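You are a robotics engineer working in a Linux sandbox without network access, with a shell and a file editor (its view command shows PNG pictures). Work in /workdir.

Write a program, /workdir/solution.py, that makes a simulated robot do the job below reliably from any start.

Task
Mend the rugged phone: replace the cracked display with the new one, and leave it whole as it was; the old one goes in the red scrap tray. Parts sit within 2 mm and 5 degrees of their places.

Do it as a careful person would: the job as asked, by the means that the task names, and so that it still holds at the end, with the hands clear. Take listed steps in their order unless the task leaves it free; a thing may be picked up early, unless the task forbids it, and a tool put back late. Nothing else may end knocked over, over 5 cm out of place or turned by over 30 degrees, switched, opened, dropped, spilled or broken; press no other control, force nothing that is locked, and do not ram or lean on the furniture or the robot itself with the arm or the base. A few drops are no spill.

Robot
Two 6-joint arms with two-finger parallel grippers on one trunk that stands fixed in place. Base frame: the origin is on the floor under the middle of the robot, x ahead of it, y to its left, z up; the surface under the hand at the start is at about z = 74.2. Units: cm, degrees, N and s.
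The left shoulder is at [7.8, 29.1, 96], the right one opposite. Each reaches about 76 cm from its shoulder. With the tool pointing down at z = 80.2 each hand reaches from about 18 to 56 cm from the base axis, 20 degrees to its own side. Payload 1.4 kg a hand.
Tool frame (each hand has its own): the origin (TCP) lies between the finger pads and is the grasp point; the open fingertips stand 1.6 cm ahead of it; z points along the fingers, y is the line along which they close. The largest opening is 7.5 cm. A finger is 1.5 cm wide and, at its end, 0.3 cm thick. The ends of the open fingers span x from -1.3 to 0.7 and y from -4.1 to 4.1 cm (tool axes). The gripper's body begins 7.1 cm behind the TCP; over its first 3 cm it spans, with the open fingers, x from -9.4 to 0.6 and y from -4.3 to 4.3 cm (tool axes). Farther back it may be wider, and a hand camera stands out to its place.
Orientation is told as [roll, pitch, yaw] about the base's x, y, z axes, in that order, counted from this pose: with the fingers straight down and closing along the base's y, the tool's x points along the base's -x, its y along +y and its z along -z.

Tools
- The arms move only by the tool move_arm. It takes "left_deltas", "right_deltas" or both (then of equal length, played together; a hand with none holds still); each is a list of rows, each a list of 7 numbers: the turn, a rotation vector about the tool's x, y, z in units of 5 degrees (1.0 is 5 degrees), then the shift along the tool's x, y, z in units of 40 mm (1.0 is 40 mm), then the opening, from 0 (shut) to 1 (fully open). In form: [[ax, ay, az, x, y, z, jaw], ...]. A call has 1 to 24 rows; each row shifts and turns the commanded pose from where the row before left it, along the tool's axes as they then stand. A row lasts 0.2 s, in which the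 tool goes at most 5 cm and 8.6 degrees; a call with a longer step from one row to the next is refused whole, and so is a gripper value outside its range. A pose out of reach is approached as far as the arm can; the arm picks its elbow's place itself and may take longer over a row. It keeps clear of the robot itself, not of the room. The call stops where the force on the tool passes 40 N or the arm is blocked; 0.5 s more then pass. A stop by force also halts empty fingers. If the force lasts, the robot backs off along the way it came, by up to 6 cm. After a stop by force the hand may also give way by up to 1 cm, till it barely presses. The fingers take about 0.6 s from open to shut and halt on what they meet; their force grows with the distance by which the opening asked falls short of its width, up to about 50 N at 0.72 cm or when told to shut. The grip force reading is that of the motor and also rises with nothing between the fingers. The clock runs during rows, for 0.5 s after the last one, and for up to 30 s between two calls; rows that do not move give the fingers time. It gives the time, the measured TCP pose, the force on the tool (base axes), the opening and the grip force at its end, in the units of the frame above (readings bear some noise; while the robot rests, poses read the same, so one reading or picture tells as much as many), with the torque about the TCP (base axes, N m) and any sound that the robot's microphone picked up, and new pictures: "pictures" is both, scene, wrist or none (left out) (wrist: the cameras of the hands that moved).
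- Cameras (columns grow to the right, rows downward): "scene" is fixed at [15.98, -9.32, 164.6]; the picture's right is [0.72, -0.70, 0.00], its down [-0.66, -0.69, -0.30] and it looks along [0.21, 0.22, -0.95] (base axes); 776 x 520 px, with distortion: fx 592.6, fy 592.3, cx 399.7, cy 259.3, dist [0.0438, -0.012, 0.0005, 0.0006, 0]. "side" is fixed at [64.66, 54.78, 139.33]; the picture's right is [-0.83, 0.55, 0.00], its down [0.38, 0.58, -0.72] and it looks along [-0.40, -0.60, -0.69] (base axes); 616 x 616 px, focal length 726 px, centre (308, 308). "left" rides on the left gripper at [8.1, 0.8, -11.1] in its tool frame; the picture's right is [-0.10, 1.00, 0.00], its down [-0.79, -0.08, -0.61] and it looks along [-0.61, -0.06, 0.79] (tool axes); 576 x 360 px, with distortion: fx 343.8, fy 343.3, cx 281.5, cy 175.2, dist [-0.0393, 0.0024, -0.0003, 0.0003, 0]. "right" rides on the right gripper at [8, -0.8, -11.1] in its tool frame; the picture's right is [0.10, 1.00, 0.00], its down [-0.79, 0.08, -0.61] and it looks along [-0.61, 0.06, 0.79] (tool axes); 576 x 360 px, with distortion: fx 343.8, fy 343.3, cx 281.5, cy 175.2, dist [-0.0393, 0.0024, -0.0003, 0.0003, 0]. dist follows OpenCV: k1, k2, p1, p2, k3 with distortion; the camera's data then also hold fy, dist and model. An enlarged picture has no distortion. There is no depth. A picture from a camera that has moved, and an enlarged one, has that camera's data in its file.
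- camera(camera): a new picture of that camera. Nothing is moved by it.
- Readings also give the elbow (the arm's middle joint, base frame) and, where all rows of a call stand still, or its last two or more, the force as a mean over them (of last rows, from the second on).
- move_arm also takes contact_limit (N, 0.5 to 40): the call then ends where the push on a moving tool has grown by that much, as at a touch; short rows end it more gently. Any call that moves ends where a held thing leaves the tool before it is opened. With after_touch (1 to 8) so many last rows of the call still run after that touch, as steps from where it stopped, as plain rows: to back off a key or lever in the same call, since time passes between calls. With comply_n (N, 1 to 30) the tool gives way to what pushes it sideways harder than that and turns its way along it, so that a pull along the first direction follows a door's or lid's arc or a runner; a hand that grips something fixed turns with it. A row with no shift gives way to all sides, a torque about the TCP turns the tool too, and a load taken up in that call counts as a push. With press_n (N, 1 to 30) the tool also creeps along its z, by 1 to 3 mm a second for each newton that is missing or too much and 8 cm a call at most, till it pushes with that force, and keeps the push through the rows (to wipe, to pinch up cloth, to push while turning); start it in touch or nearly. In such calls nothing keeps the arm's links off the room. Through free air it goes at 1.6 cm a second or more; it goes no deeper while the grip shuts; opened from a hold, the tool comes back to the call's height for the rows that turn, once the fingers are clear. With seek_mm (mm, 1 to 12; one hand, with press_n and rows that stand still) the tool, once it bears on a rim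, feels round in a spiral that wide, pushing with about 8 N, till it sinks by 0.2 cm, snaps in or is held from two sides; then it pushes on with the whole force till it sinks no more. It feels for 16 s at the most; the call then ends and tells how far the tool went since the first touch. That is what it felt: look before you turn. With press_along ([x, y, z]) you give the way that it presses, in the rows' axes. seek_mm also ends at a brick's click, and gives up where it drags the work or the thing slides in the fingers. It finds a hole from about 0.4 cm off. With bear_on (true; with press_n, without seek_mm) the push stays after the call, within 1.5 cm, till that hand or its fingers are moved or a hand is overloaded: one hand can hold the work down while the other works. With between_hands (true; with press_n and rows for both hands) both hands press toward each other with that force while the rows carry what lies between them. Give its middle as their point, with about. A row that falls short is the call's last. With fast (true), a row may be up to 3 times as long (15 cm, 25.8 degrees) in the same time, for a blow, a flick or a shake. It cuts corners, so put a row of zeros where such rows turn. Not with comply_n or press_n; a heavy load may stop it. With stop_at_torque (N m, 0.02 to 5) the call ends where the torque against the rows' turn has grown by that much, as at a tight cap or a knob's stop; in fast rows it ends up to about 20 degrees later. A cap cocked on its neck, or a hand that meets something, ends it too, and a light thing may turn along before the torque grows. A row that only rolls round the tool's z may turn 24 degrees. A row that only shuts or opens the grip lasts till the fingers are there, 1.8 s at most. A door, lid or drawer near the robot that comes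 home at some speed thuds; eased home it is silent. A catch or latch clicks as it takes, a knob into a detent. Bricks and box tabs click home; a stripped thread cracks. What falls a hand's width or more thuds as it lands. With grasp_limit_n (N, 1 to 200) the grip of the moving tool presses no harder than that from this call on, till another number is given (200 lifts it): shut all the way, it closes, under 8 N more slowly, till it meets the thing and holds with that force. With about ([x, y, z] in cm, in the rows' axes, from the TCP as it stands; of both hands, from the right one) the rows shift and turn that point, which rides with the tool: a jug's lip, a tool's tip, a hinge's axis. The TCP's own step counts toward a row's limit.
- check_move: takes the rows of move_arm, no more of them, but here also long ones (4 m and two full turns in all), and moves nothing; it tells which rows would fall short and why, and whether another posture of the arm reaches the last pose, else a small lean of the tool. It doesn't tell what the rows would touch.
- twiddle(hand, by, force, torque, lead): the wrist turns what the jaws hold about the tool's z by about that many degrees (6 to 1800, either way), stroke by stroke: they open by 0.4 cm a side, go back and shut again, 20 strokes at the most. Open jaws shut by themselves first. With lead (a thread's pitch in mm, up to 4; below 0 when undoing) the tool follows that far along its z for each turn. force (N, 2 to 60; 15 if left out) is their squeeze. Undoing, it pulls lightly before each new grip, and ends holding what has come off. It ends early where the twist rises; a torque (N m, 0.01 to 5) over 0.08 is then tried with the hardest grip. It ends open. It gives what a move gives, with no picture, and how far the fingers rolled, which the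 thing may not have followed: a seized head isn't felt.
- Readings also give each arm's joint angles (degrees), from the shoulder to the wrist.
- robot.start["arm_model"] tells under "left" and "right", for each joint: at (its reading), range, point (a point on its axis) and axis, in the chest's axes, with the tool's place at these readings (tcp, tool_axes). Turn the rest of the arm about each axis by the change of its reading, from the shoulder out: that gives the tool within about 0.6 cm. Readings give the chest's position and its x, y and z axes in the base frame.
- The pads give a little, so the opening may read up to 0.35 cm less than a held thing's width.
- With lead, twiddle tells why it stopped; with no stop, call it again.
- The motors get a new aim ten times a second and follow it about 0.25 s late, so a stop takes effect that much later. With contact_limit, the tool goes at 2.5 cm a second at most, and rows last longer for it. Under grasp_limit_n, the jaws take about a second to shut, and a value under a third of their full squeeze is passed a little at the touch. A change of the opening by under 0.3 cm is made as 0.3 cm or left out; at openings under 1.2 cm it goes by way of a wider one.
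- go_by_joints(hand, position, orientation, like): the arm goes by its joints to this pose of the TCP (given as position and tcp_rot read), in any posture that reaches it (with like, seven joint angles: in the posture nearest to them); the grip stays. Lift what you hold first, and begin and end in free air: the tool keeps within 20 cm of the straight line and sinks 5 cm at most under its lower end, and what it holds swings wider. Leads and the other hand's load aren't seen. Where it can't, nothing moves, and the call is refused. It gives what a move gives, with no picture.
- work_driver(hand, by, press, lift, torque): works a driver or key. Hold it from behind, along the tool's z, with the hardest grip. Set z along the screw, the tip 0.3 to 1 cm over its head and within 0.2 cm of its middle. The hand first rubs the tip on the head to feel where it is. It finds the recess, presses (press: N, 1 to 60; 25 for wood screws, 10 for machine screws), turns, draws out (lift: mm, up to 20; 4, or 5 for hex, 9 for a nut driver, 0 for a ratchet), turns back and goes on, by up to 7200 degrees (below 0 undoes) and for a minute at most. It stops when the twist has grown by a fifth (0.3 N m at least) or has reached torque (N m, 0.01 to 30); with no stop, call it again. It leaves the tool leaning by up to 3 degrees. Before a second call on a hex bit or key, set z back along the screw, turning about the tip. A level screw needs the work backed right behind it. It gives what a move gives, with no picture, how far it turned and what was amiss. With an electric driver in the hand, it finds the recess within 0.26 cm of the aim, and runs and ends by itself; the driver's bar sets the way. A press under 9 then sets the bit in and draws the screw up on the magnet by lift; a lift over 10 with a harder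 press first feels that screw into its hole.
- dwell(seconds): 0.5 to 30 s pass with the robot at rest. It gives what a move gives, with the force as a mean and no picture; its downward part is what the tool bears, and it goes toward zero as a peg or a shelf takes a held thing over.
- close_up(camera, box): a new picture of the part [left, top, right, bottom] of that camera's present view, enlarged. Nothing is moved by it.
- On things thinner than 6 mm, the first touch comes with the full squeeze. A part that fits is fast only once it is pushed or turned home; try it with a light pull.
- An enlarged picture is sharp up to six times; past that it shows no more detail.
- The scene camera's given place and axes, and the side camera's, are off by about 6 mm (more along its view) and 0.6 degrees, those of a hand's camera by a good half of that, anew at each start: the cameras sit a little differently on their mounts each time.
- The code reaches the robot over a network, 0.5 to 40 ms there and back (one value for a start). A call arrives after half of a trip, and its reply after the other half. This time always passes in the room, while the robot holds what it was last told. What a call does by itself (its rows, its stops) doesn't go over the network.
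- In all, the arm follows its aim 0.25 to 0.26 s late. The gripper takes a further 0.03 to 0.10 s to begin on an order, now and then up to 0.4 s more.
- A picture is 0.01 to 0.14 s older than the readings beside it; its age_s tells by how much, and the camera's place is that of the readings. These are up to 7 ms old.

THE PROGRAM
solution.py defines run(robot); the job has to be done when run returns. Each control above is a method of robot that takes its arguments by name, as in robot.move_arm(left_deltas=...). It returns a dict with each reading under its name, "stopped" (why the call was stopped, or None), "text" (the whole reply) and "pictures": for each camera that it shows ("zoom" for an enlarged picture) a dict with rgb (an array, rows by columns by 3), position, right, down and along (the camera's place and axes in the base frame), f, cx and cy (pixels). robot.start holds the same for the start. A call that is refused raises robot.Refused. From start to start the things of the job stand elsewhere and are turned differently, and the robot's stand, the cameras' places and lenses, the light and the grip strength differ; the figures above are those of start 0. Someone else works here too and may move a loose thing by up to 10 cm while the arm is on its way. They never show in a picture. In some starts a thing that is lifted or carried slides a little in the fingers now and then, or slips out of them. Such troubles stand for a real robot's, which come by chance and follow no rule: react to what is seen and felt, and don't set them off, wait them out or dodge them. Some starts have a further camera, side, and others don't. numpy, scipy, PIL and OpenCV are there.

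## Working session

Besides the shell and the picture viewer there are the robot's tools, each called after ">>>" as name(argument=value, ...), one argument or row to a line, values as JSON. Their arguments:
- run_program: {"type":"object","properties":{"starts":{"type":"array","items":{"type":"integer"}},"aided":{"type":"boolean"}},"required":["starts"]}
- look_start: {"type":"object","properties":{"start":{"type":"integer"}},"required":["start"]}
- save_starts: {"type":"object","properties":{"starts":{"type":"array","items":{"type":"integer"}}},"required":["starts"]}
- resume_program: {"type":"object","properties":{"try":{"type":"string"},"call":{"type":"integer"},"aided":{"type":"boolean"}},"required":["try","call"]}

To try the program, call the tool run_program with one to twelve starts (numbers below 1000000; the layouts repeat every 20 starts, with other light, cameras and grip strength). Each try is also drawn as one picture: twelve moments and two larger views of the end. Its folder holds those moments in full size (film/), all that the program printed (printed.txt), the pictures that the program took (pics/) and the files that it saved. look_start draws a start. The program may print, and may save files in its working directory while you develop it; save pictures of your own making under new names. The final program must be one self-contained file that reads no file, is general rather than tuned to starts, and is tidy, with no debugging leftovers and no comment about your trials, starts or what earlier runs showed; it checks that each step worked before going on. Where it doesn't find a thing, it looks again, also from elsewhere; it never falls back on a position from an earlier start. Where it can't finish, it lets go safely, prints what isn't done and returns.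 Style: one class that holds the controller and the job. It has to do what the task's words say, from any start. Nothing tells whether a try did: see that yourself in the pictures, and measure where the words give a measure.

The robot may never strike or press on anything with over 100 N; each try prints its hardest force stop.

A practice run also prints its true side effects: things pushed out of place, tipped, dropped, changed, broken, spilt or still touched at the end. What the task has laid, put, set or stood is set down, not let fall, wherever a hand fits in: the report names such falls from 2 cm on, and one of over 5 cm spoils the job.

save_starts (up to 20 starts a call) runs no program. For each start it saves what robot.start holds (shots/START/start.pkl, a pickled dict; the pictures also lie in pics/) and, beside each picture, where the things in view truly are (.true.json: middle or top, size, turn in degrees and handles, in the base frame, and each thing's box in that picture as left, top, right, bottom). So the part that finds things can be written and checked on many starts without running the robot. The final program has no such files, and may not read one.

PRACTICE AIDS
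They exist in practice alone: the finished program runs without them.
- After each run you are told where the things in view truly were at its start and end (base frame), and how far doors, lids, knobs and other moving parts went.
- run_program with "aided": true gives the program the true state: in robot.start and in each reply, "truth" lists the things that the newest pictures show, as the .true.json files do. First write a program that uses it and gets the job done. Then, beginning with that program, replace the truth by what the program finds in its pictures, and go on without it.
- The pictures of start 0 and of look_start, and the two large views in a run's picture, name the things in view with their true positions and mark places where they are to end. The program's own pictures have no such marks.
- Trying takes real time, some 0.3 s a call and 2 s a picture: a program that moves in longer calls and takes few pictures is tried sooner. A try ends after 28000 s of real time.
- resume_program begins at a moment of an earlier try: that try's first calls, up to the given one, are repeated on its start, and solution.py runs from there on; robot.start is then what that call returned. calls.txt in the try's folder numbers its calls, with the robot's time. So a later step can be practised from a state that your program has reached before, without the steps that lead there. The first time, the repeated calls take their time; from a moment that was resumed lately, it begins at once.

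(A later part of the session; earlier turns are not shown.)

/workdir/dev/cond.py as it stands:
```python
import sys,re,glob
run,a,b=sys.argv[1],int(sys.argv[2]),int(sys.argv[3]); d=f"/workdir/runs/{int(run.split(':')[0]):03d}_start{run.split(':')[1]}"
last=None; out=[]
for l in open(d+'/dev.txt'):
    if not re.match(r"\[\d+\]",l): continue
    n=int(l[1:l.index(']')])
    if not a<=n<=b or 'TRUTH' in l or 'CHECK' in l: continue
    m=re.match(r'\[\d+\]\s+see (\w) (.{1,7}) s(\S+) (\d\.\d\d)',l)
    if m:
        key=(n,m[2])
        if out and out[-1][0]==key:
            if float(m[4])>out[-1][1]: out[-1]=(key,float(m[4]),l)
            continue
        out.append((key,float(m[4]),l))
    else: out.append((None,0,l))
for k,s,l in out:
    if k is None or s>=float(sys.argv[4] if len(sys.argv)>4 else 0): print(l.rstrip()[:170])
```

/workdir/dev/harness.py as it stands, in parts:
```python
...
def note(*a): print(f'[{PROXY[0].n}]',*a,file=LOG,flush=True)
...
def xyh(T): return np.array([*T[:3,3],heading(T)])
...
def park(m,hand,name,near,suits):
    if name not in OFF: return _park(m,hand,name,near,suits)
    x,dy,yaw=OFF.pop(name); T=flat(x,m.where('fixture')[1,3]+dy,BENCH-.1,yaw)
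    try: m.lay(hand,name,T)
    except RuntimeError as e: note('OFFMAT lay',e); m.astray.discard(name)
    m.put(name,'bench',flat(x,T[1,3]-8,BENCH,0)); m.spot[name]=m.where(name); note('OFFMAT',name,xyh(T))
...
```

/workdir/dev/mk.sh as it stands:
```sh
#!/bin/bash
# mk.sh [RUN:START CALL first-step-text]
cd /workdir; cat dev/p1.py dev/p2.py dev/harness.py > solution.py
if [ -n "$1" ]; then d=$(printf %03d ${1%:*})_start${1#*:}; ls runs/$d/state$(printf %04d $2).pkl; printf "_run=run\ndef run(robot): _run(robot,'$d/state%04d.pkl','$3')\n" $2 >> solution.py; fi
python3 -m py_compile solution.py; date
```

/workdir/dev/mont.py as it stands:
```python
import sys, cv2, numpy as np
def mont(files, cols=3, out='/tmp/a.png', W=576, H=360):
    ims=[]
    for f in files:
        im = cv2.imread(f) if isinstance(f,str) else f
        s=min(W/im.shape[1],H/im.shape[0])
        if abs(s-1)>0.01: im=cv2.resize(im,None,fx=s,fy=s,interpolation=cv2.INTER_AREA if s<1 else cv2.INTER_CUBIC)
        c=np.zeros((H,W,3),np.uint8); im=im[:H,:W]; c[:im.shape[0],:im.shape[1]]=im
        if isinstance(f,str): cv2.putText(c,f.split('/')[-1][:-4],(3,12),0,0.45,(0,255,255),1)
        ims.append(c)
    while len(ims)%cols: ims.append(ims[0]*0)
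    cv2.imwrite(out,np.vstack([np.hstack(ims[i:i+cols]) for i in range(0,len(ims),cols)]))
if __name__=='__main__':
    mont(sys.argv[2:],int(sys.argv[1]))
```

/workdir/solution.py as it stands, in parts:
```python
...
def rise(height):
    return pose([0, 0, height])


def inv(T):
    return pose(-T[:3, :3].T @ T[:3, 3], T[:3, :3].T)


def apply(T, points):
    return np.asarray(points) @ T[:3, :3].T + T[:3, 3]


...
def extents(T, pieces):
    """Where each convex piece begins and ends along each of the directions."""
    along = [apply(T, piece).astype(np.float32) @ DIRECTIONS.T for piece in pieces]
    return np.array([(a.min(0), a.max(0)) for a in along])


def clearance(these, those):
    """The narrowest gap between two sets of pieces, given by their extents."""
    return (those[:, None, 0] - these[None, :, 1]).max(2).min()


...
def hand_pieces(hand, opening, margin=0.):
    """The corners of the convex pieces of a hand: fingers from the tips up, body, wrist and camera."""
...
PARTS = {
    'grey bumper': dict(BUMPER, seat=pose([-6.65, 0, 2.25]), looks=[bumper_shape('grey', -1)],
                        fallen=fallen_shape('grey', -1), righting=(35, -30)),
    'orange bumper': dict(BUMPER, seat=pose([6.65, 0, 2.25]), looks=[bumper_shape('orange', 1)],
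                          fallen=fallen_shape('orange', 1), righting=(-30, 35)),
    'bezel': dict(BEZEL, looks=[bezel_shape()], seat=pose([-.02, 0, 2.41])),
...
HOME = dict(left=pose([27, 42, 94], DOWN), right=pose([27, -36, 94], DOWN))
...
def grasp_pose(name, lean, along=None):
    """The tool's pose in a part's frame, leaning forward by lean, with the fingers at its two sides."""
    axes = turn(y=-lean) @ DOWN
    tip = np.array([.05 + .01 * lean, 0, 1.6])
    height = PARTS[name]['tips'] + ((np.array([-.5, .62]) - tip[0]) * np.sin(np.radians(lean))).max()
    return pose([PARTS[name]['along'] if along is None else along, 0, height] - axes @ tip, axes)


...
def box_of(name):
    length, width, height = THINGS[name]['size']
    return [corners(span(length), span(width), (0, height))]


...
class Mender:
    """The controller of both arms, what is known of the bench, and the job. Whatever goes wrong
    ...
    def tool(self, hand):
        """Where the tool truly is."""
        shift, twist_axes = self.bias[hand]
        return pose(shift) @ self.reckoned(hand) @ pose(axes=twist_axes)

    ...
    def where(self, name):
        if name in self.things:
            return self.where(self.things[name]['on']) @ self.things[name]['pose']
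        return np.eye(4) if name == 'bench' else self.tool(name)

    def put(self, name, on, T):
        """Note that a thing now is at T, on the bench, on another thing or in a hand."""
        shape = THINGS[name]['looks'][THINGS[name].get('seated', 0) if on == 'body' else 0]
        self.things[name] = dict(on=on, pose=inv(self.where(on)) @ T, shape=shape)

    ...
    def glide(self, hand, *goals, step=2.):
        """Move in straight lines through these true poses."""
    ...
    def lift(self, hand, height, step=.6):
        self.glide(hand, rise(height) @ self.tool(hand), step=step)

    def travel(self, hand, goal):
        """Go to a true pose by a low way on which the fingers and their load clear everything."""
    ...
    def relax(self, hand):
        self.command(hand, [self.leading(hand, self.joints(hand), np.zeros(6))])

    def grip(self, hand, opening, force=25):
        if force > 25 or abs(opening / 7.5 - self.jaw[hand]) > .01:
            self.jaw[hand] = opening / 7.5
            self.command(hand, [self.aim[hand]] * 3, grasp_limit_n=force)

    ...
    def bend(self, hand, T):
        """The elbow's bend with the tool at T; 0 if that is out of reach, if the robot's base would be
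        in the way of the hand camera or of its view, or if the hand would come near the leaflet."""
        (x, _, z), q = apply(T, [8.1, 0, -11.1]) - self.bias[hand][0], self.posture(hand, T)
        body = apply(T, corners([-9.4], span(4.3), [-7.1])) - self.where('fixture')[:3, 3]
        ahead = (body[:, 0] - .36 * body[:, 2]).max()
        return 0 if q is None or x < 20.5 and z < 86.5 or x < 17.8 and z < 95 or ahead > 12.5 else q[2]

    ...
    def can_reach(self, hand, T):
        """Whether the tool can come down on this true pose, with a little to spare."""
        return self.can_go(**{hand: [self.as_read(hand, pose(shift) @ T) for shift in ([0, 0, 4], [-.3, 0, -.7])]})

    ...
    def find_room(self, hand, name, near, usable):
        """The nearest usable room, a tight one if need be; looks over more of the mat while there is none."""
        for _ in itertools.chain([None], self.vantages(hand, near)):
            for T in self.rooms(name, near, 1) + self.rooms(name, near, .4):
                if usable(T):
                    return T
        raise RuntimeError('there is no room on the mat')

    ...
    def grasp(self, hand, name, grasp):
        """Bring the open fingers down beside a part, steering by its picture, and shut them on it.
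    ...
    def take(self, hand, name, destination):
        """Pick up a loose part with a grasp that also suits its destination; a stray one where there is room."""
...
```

```bash
cd /workdir; cat >> dev/harness.py <<'E'
TOPPLE=[]
_remove=Mender.remove
def remove(m,name):
    _remove(m,name)
    if name in TOPPLE:
        TOPPLE.remove(name); was=m.where(name)
        leaving,taking=(grasp_pose(name,l) for l in PARTS[name]['righting'])
        others=np.concatenate([extents(m.where(e),box_of(e)) for e in m.things if e!=name])
        ok=lambda T:m.bend('left',T)>40 and clearance(extents(T,hand_pieces('left',7.5)[4:]),others)>.5 and m.can_reach('left',T)
        rng=np.random.default_rng(int(abs(m.where('tray')[0,3])*1000))
        if not ok(was@taking):
            m.take('left',name,was); m.park('left',name,apply(m.where('fixture'),[-2,13,0])[:2],lambda T:ok(T@taking)); was=m.where(name)
        m.grasp('left',name,taking); m.lift('left',1.3,.4); m.put(name,'left',m.tool('left')@inv(leaving))
        near=was[:2,3]+rng.uniform(-8,8,2)
        T=m.find_room('left',name,near,lambda T:ok(T@leaving))
        goal=T@leaving; m.travel('left',rise(1.5)@goal); m.glide('left',rise(-.3)@goal,step=.3); m.relax('left')
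        m.put(name,'bench',was); m.grip('left',7.5); m.lift('left',5); note('TOPPLED',name,xyh(T),'was',xyh(was))
Mender.remove=remove
def only(*words):
    _steps=Mender.steps
    Mender.steps=lambda m:[s for s in _steps(m) if len(s)<3 or s[2] in HOME or any(w in s[0] for w in words)]
E
dev/mk.sh; cat >> solution.py <<'E'
TOPPLE+=['orange bumper']; only('bumper')
E
python3 -m py_compile solution.py && echo ok
```

```text
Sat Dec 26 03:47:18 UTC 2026
ok
```

>>> run_program(
  starts=[7,12,0,10],
  aided=true,
)

```text
start 7: the program ran to its end; ended at 598 s after 377 calls; force stops 0; side effects: none; picture: runs/080_start7/film.png
truly, at the start (base frame, cm): rugged phone body middle [48.0, 4.5, 76.3], turned -90.0 degrees; new display middle [45.5, 20.0, 75.5], turned -59.0 degrees; phone bezel middle [48.0, 4.5, 77.0], turned -90.0 degrees; orange bumper middle [54.6, 4.5, 77.1], turned -90.0 degrees; grey bumper middle [41.4, 4.5, 77.1], turned -90.0 degrees; cracked display middle [48.0, 4.5, 76.8], turned -90.0 degrees; scrap top [48.0, -18.0, 74.6], turned -90.0 degrees; red scrap tray middle [48.0, -18.0, 75.4], turned -90.0 degrees; purple cloth middle [46.8, -43.2, 75.5], its own corners [[50.0, -36.5, 74.2], [43.7, -41.9, 74.1], [41.2, -53.6, 74.1], [57.6, -42.1, 74.1]], 25% lying open; leaflet middle [72.8, 1.8, 87.5], turned -104.0 degrees
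truly, at the end (base frame, cm): rugged phone body middle [48.0, 4.5, 76.3], turned -90.0 degrees; new display middle [45.5, 20.0, 75.5], turned -59.0 degrees; phone bezel middle [48.0, 4.5, 77.0], turned -90.0 degrees; orange bumper middle [54.9, 29.8, 75.0], turned -92.0 degrees; grey bumper middle [34.8, 24.8, 74.9], turned -90.0 degrees; cracked display middle [48.1, 4.5, 76.8], turned -90.0 degrees; scrap top [48.0, -18.0, 74.6], turned -90.0 degrees; purple cloth middle [46.8, -43.2, 75.5], its own corners [[50.0, -36.5, 74.2], [43.7, -41.9, 74.1], [41.2, -53.6, 74.1], [57.6, -42.1, 74.1]], 25% lying open; leaflet middle [72.8, 1.8, 87.5], turned -104.0 degrees; red scrap tray middle [48.0, -18.0, 75.4], turned -90.0 degrees; stock carton middle [82.1, 51.9, 81.5], turned -87.0 degrees; stock carton middle [82.3, 52.2, 78.5], turned -90.0 degrees; stock carton middle [82.5, 52.5, 75.5], turned -92.0 degrees
0 ok ; 6 ok ; 10 right ok ; 16 left ok ; 23 ok ; 29 grey bumper ok ; 81 orange bumper ok ; Trouble: the orange bumper was not where it had been.
Trouble: the orange bumper has fallen over.
Trouble: the orange bumper has fallen over.
Trouble: the orange bumper has fallen over.
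Trouble: the orange bumper has fallen over.
Trouble: the orange bumper has fallen over.
Trouble: there is no room for the orange bumper.
Trouble: there is no room for the orange bumper.
Trouble: there is no room for the orange bumper.
155 orange bumper FAILED 8; Trouble: the orange bumper has fallen over.
Trouble: the left arm cannot reach that far.
Trouble: the left arm cannot reach that far.
Trouble: the left arm cannot reach that far.
Trouble: the left arm cannot reach that far.
Trouble: the left arm cannot reach that far.
Trouble: the left arm cannot reach that far.
Trouble: the left arm cannot reach that far.
Trouble: the left arm cannot reach that far.
360 FAILED 8; Not done: fit the orange bumper, fit the grey bumper.
calls 377 t 598.0

start 12: the program ran to its end; ended at 588 s after 547 calls; force stops 0; side effects: none; picture: runs/080_start12/film.png
truly, at the start (base frame, cm): rugged phone body middle [48.0, 14.5, 76.3], turned -90.0 degrees; new display middle [35.9, 26.8, 75.5], turned -120.0 degrees; phone bezel middle [48.0, 14.5, 77.0], turned -90.0 degrees; orange bumper middle [54.6, 14.5, 77.1], turned -90.0 degrees; grey bumper middle [41.3, 14.5, 77.1], turned -90.0 degrees; cracked display middle [48.0, 14.5, 76.8], turned -90.0 degrees; scrap top [48.0, -8.0, 74.6], turned -90.0 degrees; screen rest middle [35.9, 26.8, 74.7], turned -123.0 degrees; red scrap tray middle [48.0, -8.0, 75.4], turned -90.0 degrees; purple cloth middle [46.8, -33.2, 75.5], its own corners [[50.0, -26.5, 74.2], [43.8, -31.9, 74.1], [41.2, -43.6, 74.1], [57.6, -32.1, 74.1]], 25% lying open; leaflet middle [75.4, 14.7, 87.5], turned -109.0 degrees
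truly, at the end (base frame, cm): rugged phone body middle [48.0, 14.5, 76.3], turned -90.0 degrees; new display middle [35.9, 26.8, 75.5], turned -120.0 degrees; phone bezel middle [48.0, 14.5, 77.0], turned -90.0 degrees; orange bumper middle [32.0, 9.3, 75.0], turned -150.0 degrees; grey bumper middle [36.6, 37.6, 74.9], turned -90.0 degrees; cracked display middle [48.1, 14.6, 76.8], turned -90.0 degrees; scrap top [48.0, -8.0, 74.6], turned -90.0 degrees; purple cloth middle [46.8, -33.2, 75.5], its own corners [[50.0, -26.5, 74.2], [43.8, -31.9, 74.1], [41.2, -43.6, 74.1], [57.6, -32.1, 74.1]], 25% lying open; screen rest middle [35.9, 26.8, 74.7], turned -123.0 degrees; red scrap tray middle [48.0, -8.0, 75.4], turned -90.0 degrees
0 ok ; 6 ok ; 10 right ok ; 16 left ok ; 23 ok ; 37 grey bumper ok ; 89 orange bumper ok ; Trouble: the orange bumper was not where it had been.
Trouble: the orange bumper is nowhere to be seen.
Trouble: the orange bumper is nowhere to be seen.
Trouble: the orange bumper is nowhere to be seen.
Trouble: the orange bumper is nowhere to be seen.
Trouble: the orange bumper has fallen over.
Trouble: the orange bumper has fallen over.
Trouble: a pose was out of reach of the left arm.
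Trouble: a pose was out of reach of the left arm.
159 orange bumper FAILED 8; Trouble: a pose was out of reach of the left arm.
Trouble: a pose was out of reach of the left arm.
532 ok 2; Not done: fit the orange bumper, fit the grey bumper.
calls 547 t 587.6

start 0: the program ran to its end; ended at 814 s after 420 calls; force stops 0; side effects: none; picture: runs/080_start0/film.png
truly, at the start (base frame, cm): rugged phone body middle [38.0, 9.5, 76.3], turned -90.0 degrees; new display middle [38.9, 24.8, 75.5], turned -80.0 degrees; phone bezel middle [38.0, 9.5, 77.0], turned -90.0 degrees; orange bumper middle [44.6, 9.5, 77.1], turned -90.0 degrees; grey bumper middle [31.4, 9.5, 77.1], turned -90.0 degrees; cracked display middle [38.0, 9.5, 76.8], turned -90.0 degrees; scrap top [38.0, -13.0, 74.6], turned -90.0 degrees; red scrap tray middle [38.0, -13.0, 75.4], turned -90.0 degrees; screen rest middle [38.9, 24.8, 74.7], turned -83.0 degrees; purple cloth middle [36.8, -38.2, 75.5], its own corners [[40.0, -31.5, 74.2], [33.7, -36.9, 74.1], [31.2, -48.6, 74.1], [47.6, -37.1, 74.1]], 25% lying open; leaflet middle [64.9, 5.1, 87.5], turned -99.0 degrees
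truly, at the end (base frame, cm): rugged phone body middle [38.0, 9.5, 76.3], turned -90.0 degrees; new display middle [38.9, 24.8, 75.5], turned -80.0 degrees; phone bezel middle [38.0, 9.5, 77.0], turned -90.0 degrees; orange bumper middle [36.4, -1.0, 75.0], turned -91.0 degrees; grey bumper middle [45.1, -1.0, 74.9], turned -90.0 degrees; cracked display middle [38.1, 9.6, 76.8], turned -90.0 degrees; scrap top [38.0, -13.0, 74.6], turned -90.0 degrees; purple cloth middle [36.8, -38.2, 75.5], its own corners [[40.0, -31.5, 74.2], [33.7, -36.9, 74.1], [31.2, -48.6, 74.1], [47.6, -37.1, 74.1]], 25% lying open; screen rest middle [38.9, 24.8, 74.7], turned -83.0 degrees; red scrap tray middle [38.0, -13.0, 75.4], turned -90.0 degrees
0 ok ; 6 ok ; 10 right ok ; 16 left ok ; 23 ok ; 33 grey bumper ok ; 87 orange bumper ok ; Trouble: the orange bumper was not where it had been.
Trouble: the orange bumper has fallen over.
Trouble: there is no room on the mat.
Trouble: there is no room for the orange bumper.
Trouble: the orange bumper has fallen over.
Trouble: there is no room on the mat.
Trouble: there is no room for the orange bumper.
Trouble: the orange bumper has fallen over.
Trouble: there is no room on the mat.
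183 orange bumper FAILED 8; Trouble: the orange bumper has fallen over.
403 ok 1; Not done: fit the orange bumper, fit the grey bumper.
calls 420 t 813.6

start 10: the program ran to its end; ended at 690 s after 642 calls; force stops 0; side effects: none; picture: runs/080_start10/film.png
truly, at the start (base frame, cm): rugged phone body middle [43.0, 4.5, 76.3], turned -90.0 degrees; new display middle [46.6, 19.2, 75.5], turned -111.0 degrees; phone bezel middle [43.0, 4.5, 77.0], turned -90.0 degrees; orange bumper middle [49.6, 4.5, 77.1], turned -90.0 degrees; grey bumper middle [36.3, 4.5, 77.1], turned -90.0 degrees; cracked display middle [43.0, 4.5, 76.8], turned -90.0 degrees; scrap top [43.0, -18.0, 74.6], turned -90.0 degrees; screen rest middle [46.6, 19.2, 74.7], turned -114.0 degrees; red scrap tray middle [43.0, -18.0, 75.4], turned -90.0 degrees
truly, at the end (base frame, cm): rugged phone body middle [43.0, 4.5, 76.3], turned -90.0 degrees; new display middle [46.6, 19.2, 75.5], turned -111.0 degrees; phone bezel middle [43.0, 4.5, 77.0], turned -90.0 degrees; orange bumper middle [26.5, 26.6, 75.0], turned -149.0 degrees; grey bumper middle [34.8, 19.7, 74.9], turned -90.0 degrees; cracked display middle [43.1, 4.6, 76.8], turned -90.0 degrees; scrap top [43.0, -18.0, 74.6], turned -90.0 degrees; purple cloth middle [41.9, -43.2, 75.5], its own corners [[45.0, -36.5, 74.2], [38.8, -41.9, 74.1], [36.2, -53.6, 74.1], [52.6, -42.1, 74.1]], 25% lying open; red scrap tray middle [43.0, -18.0, 75.4], turned -90.0 degrees; screen rest middle [46.6, 19.2, 74.7], turned -114.0 degrees
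0 ok ; 6 ok ; 10 right ok ; 16 left ok ; 23 ok ; 29 grey bumper ok ; 84 orange bumper ok ; Trouble: the orange bumper was not where it had been.
Trouble: the orange bumper is nowhere to be seen.
Trouble: the orange bumper is nowhere to be seen.
Trouble: the orange bumper is nowhere to be seen.
Trouble: the orange bumper is nowhere to be seen.
Trouble: the orange bumper is nowhere to be seen.
Trouble: the orange bumper is nowhere to be seen.
Trouble: the orange bumper has fallen over.
Trouble: the orange bumper has fallen over.
184 orange bumper FAILED 8; 637 ok ; Not done: fit the orange bumper, fit the grey bumper.
calls 642 t 689.9
```

```bash
cd /workdir; for s in 7 0; do echo "=== $s"; python3 dev/cond.py 80:$s 84 420 2 | grep -v CHECK | cut -c1-170 | head -48; done
```

```text
=== 7
[86]   plan_pull orange bumper at -0.3 lean 21 hold 1.2 strength 8.5 q [ 29.  54. 117. -52.  48. -99.] apart 2.4
[108]   grasp orange bumper w=6.55 lean 21 held [-0.04 -0.   -0.11 -0.05 -0.03  0.  ]
[114] HEARD pop
[115]   hold_down tip [1.67 0.64 3.14] want [1.18 0.34 2.95] F [-3.1, -1.9, 5.4]
[132]   lay orange bumper [55.2 29.2 74.2 -0.5] -> [55.22 29.2  74.09 -1.13]
[147]   grasp orange bumper w=6.37 lean 35 held [-0.17  0.    0.06  0.32  0.13 -0.  ]
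[155] TOPPLED orange bumper [39.6 29.2 74.2 -0.5] was [55.22 29.2  74.09 -1.13]
[155] =====  orange bumper t=249
[159]   lose orange bumper [55.22 29.2  74.2  -1.13]
[159] TROUBLE in expect the orange bumper was not where it had been
[170] TROUBLE in check_upright the orange bumper has fallen over
[186]   grasp orange bumper w=6.34 lean 1 held [-0.08  0.    0.14 -0.25  0.59  0.  ]
[202] TROUBLE in check_upright the orange bumper has fallen over
[217]   grasp orange bumper w=6.34 lean 1 held [-0.02  0.   -0.02 -0.18  0.48 -0.  ]
[234] TROUBLE in check_upright the orange bumper has fallen over
[250]   grasp orange bumper w=6.32 lean 1 held [-0.07  0.    0.06 -0.24  0.53  0.  ]
[263] TROUBLE in check_upright the orange bumper has fallen over
[278]   grasp orange bumper w=6.34 lean 1 held [ 0.01 -0.    0.09 -0.03  0.19  0.  ]
[290] TROUBLE in check_upright the orange bumper has fallen over
[307]   grasp orange bumper w=6.34 lean 1 held [-0.13  0.    0.17 -0.02  0.9   0.  ]
[324] TROUBLE in park there is no room for the orange bumper
[342] TROUBLE in park there is no room for the orange bumper
[360] TROUBLE in park there is no room for the orange bumper
[360] ===== withdraw t=578
[369] TROUBLE in check_upright the orange bumper has fallen over
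[370] TROUBLE in glide the left arm cannot reach that far
[371] TROUBLE in glide the left arm cannot reach that far
[372] TROUBLE in glide the left arm cannot reach that far
[373] TROUBLE in glide the left arm cannot reach that far
[374] TROUBLE in glide the left arm cannot reach that far
[375] TROUBLE in glide the left arm cannot reach that far
[376] TROUBLE in glide the left arm cannot reach that far
[377] TROUBLE in glide the left arm cannot reach that far
=== 0
[87]   lay grey bumper [45.6  -0.2  74.2  -0.34] -> [45.56 -0.13 74.48 -0.09]
[87] ===== remove orange bumper t=134
[93]   plan_pull orange bumper at 0.0 lean 0 hold 3.5 strength 8.4 q [ 44.  48. 119. -42.  64. -99.] apart 2.5
[114]   grasp orange bumper w=6.55 lean 0 held [-0.01  0.   -0.08  0.04  0.16  0.  ]
[121]   hold_down tip [3.71 1.15 2.9 ] want [3.49 0.66 2.95] F [0.2, 0.6, 6.5]
[122] HEARD pop
[139]   lay orange bumper [30.6  -0.2  74.2  -0.34] -> [30.5  -0.08 74.21 -0.47]
[151]   grasp orange bumper w=6.33 lean 0 held [ 0.1  -0.   -0.01 -0.05 -0.08  0.  ]
[164]   lay orange bumper [36.6  -0.2  74.2  -0.34] -> [36.49 -0.19 74.25 -0.33]
[175]   grasp orange bumper w=6.33 lean 35 held [-0.05  0.   -0.05  0.14  0.13  0.  ]
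[183] TOPPLED orange bumper [27.   22.   74.2  -0.34] was [36.49 -0.19 74.25 -0.33]
[183] =====  orange bumper t=272
[188]   lose orange bumper [36.49 -0.19 74.2  -0.33]
[188] TROUBLE in expect the orange bumper was not where it had been
[199] TROUBLE in check_upright the orange bumper has fallen over
[215]   grasp orange bumper w=6.33 lean 2 held [ 0.03  0.    0.4  -0.31  0.31  0.  ]
[244] TROUBLE in find_room there is no room on the mat
[262] TROUBLE in park there is no room for the orange bumper
[279] TROUBLE in check_upright the orange bumper has fallen over
[295]   grasp orange bumper w=6.36 lean 1 held [-0.05 -0.    0.29  0.26  0.29  0.  ]
[325] TROUBLE in find_room there is no room on the mat
[343] TROUBLE in park there is no room for the orange bumper
[356] TROUBLE in check_upright the orange bumper has fallen over
[372]   grasp orange bumper w=6.33 lean 2 held [-0.12  0.    0.38  0.35  0.41 -0.  ]
[403] TROUBLE in find_room there is no room on the mat
[403] ===== withdraw t=784
[412] TROUBLE in check_upright the orange bumper has fallen over
```

```bash
cd /workdir; for s in 12 10; do echo "=== $s"; python3 dev/cond.py 80:$s 84 700 2 | grep -v CHECK | cut -c1-150 | head -44; done
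```

```text
=== 12
[89]   lay grey bumper [36.   37.6  74.2   0.17] -> [35.66 37.46 74.01  0.58]
[89] ===== remove orange bumper t=156
[94]   plan_pull orange bumper at -0.2 lean 14 hold 2.3 strength 7.1 q [  40.   61.   98.  -41.   57. -100.] apart 2.5
[112]   grasp orange bumper w=6.54 lean 14 held [ 0.01  0.   -0.02  0.08 -0.03 -0.  ]
[118]   hold_down tip [2.48 0.84 2.96] want [2.26 0.44 2.95] F [1.5, 0.6, 4.9]
[119] HEARD pop
[136]   lay orange bumper [52.2  26.8  74.2   0.17] -> [52.28 26.91 74.09  0.12]
[151]   grasp orange bumper w=6.31 lean 35 held [-0.07  0.   -0.01 -0.05 -0.5   0.  ]
[159] TOPPLED orange bumper [31.2  37.6  74.2   0.17] was [52.28 26.91 74.09  0.12]
[159] =====  orange bumper t=262
[163]   lose orange bumper [52.28 26.91 74.2   0.12]
[163] TROUBLE in expect the orange bumper was not where it had been
[235] TROUBLE in seek the orange bumper is nowhere to be seen
[306] TROUBLE in seek the orange bumper is nowhere to be seen
[319]   inspect orange bumper 0.00 [32.34 35.99 75.73  6.1 ]
[382] TROUBLE in seek the orange bumper is nowhere to be seen
[453] TROUBLE in seek the orange bumper is nowhere to be seen
[488] TROUBLE in check_upright the orange bumper has fallen over
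[504]   grasp orange bumper w=6.36 lean 10 held [ 0.11  0.    0.32 -0.23 -0.38 -0.  ]
[517] TROUBLE in check_upright the orange bumper has fallen over
[526] REACH as the arm can: row 2 (row 2: joint 4 at its end (1 is at the shoulder); short by 0.4 cm and 2.0 degrees)
[528] TROUBLE in command a pose was out of reach of the left arm
[530] REACH as the arm can: row 3 (row 3: joint 4 at its end (1 is at the shoulder); short by 0.6 cm and 0.0 degrees)
[532] TROUBLE in command a pose was out of reach of the left arm
[532] ===== withdraw t=573
[534] REACH as the arm can: row 3 (row 3: joint 4 at its end (1 is at the shoulder); short by 0.7 cm and 0.0 degrees)
[536] TROUBLE in command a pose was out of reach of the left arm
[538] REACH as the arm can: row 3 (row 3: joint 4 at its end (1 is at the shoulder); short by 0.6 cm and 0.0 degrees)
[540] TROUBLE in command a pose was out of reach of the left arm
=== 10
[84]   lay grey bumper [36.  19.  74.2  0.5] -> [35.48 19.14 74.19  0.66]
[84] ===== remove orange bumper t=128
[89]   plan_pull orange bumper at -0.2 lean 12 hold 2.0 strength 9.2 q [ 36.  45. 123. -41.  89.  99.] apart 2.7
[110]   grasp orange bumper w=6.54 lean 12 held [ 0.15  0.    0.18 -0.2  -0.07 -0.  ]
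[117]   hold_down tip [2.32 0.85 2.9 ] want [1.96 0.35 2.95] F [-1.3, 0.0, 6.2]
[118] HEARD pop
[135]   lay orange bumper [34.2 -7.4 74.2  0.5] -> [34.23 -7.42 74.37 -0.3 ]
[151]   grasp orange bumper w=6.32 lean 0 held [-0.01  0.   -0.04 -0.19  0.3  -0.  ]
[164]   lay orange bumper [34.8 -7.4 74.2  0.5] -> [34.75 -7.4  74.47  0.57]
[176]   grasp orange bumper w=6.32 lean 35 held [ 0.08  0.   -0.06  0.12  0.1  -0.  ]
[184] TOPPLED orange bumper [31.2 15.4 74.2  0.5] was [34.75 -7.4  74.47  0.57]
[184] =====  orange bumper t=269
[189]   lose orange bumper [34.75 -7.4  74.2   0.57]
[189] TROUBLE in expect the orange bumper was not where it had been
[213]   inspect orange bumper 0.00 [ 31.48  15.6   75.72 -20.64]
[241]   inspect orange bumper 0.00 [31.4  16.8  74.29 -5.08]
[256] TROUBLE in seek the orange bumper is nowhere to be seen
[279]   inspect orange bumper 0.00 [ 31.45  15.6   75.74 -20.43]
[307]   inspect orange bumper 0.00 [31.25 16.74 74.51 -5.63]
[322] TROUBLE in seek the orange bumper is nowhere to be seen
[363]   inspect orange bumper 0.00 [31.35 16.74 74.38 -5.3 ]
[379] TROUBLE in seek the orange bumper is nowhere to be seen
[420]   inspect orange bumper 0.00 [31.31 16.67 74.38 -5.28]
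[436] TROUBLE in seek the orange bumper is nowhere to be seen
[477]   inspect orange bumper 0.00 [31.27 16.61 74.49 -5.6 ]
[493] TROUBLE in seek the orange bumper is nowhere to be seen
[516]   inspect orange bumper 0.00 [ 31.53  15.36  75.57 -18.51]
[544]   inspect orange bumper 0.00 [31.24 16.79 74.39 -5.26]
[560] TROUBLE in seek the orange bumper is nowhere to be seen
[581]   inspect orange bumper 0.00 [ 31.36  13.58  75.73 -19.81]
[610] TROUBLE in check_upright the orange bumper has fallen over
[625]   grasp orange bumper w=6.32 lean 2 held [-0.04 -0.    0.39  0.09  0.2  -0.  ]
[637] TROUBLE in check_upright the orange bumper has fallen over
[637] ===== withdraw t=682
```

```bash
cd /workdir; rm -f /tmp/a.png; grep -n "^\[\(2[0-4][0-9]\|19[0-9]\)\]" runs/080_start10/dev.txt | cut -c1-150 | head -70; python3 dev/dv.py 80:10 1 3 213 241 610
```

```text
76:[196]    TRUTH orange bumper [31.1, 15.9, 75.0] yaw -90.0 tilt 90
77:[196]    see s orange  s1.5 0.43 orang[-0.19 -0.21  0.51  2.16 -1.93 -0.31]
78:[197]    see s orange  s1.5 0.23 orang[0.38 0.9  0.24 0.16 0.43 0.35]
79:[198]    see s orange  s1.5 0.22 orang[-0.23 -0.32 -0.05 -0.88  0.   -6.89]
80:[199]    see s orange  s1.5 0.00 orang[0. 0. 0. 0. 0. 0.]
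81:[200]    see s orange  s1.5 0.00 orang[0. 0. 0. 0. 0. 0.]
82:[204]    see r orange  s1.5 0.16 orang[-0.31  0.41  0.47  0.48 -2.29 -1.61]
83:[204]    see r orange  s1.5 0.57 orang[ -0.67   0.48   0.25   3.09  -3.35 -10.9 ]
84:[204]    see r orange  s1.5 0.29 orang[-0.8   1.16  0.27 -2.97 -0.79  1.92]
85:[205]    see r orange  s1.5 0.11 orang[-0.16  0.32  0.28  0.55 -0.07  0.89]
86:[206]    see r orange  s1.5 0.35 orang[-0.48 -0.33  0.1   2.48 -3.09  6.09]
87:[206]    see r orange  s1.5 0.67 orang[-1.07  0.28 -0.14  1.7  -2.57 -5.11]
88:[206]    see r orange  s1.5 0.27 orang[-0.27 -0.53 -0.05  0.04 -1.5   4.79]
89:[213]    see l fixture s2 0.00 slack[0. 0. 0. 0. 0. 0.]
90:[213]    see l orange  s2 0.47 orang[-0.54 -0.19 -0.31 -5.45 -8.18  3.55]
91:[213]    see l orange  s2 0.16 orang[-0.1  -0.27  0.04 -5.66  1.32  2.65]
92:[213]    see l orange  s2 0.16 orang[-0.1  -0.27  0.04 -5.66  1.32  2.65]
93:[213]    see l orange  s2 0.46 orang[-0.84 -0.14 -0.23 -5.24 -0.42  1.86]
94:[213]    see l orange  s2 0.11 orang[ 0.66  0.29  0.02 -2.3   5.98  1.37]
95:[213]    see l orange  s2 0.46 orang[-0.59 -0.47 -0.43 -0.53 -0.68  5.87]
96:[213]   inspect orange bumper 0.00 [ 31.48  15.6   75.72 -20.64]
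97:[214]    see r orange  s1.5 0.00 orang[0. 0. 0. 0. 0. 0.]
98:[215]    see r orange  s1.5 0.00 orang[0. 0. 0. 0. 0. 0.]
99:[221]    see r orange  s1.5 0.00 orang[0. 0. 0. 0. 0. 0.]
100:[222]    see r orange  s1.5 0.00 orang[0. 0. 0. 0. 0. 0.]
101:[222]    see r orange  s1.5 0.00 orang[0. 0. 0. 0. 0. 0.]
102:[222]    see r orange  s1.5 0.00 orang[0. 0. 0. 0. 0. 0.]
103:[222]    see r orange  s1.5 0.00 orang[0. 0. 0. 0. 0. 0.]
104:[223]    see r orange  s1.5 0.00 orang[0. 0. 0. 0. 0. 0.]
105:[227]    see r orange  s1.5 0.55 orang[-0.04 -0.2   0.46  0.44 -2.34  2.82]
106:[228]    see r orange  s1.5 0.28 orang[-0.22  1.28  0.62 -0.1  -0.98  2.54]
107:[229]    see r orange  s1.5 0.25 orang[ 0.42 -0.73 -0.34  0.68 -0.65  3.02]
108:[230]    see r orange  s1.5 0.20 orang[-0.09 -0.07 -0.    1.53  1.89  0.72]
109:[231]    see r orange  s1.5 0.00 orang[0. 0. 0. 0. 0. 0.]
110:[235]    see r orange  s1.5 0.72 orang[ 0.07  0.32 -0.34 -1.37  0.74  2.41]
111:[241]    see l fixture s2 0.40 slack[ 0.23 -0.02  0.14  0.03  0.28 -0.  ]
112:[241]    see l orange  s2 0.49 orang[-0.17 -1.46  0.19 -1.86 -4.34  4.35]
113:[241]    see l orange  s2 0.56 orang[ 0.09 -1.29  0.13 -4.62 -0.91  3.14]
114:[241]    see l orange  s2 0.51 orang[-0.03 -0.   -0.07 -0.07 -0.15  5.  ]
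115:[241]   inspect orange bumper 0.00 [31.4  16.8  74.29 -5.08]
116:[242]    see r orange  s1.5 0.00 orang[0. 0. 0. 0. 0. 0.]
117:[248]    see r orange  s1.5 0.00 orang[0. 0. 0. 0. 0. 0.]
118:[248]    see r orange  s1.5 0.00 orang[0. 0. 0. 0. 0. 0.]
119:[248]    see r orange  s1.5 0.00 orang[0. 0. 0. 0. 0. 0.]
120:[249]    see r orange  s1.5 0.00 orang[0. 0. 0. 0. 0. 0.]
121:[249]    see r orange  s1.5 0.21 orang[ 0.21  0.05  0.22 -0.2   0.22  0.91]
122:[249]    see r orange  s1.5 0.05 orang[-0.21 -0.   -0.08  0.1  -0.17 -0.5 ]
```

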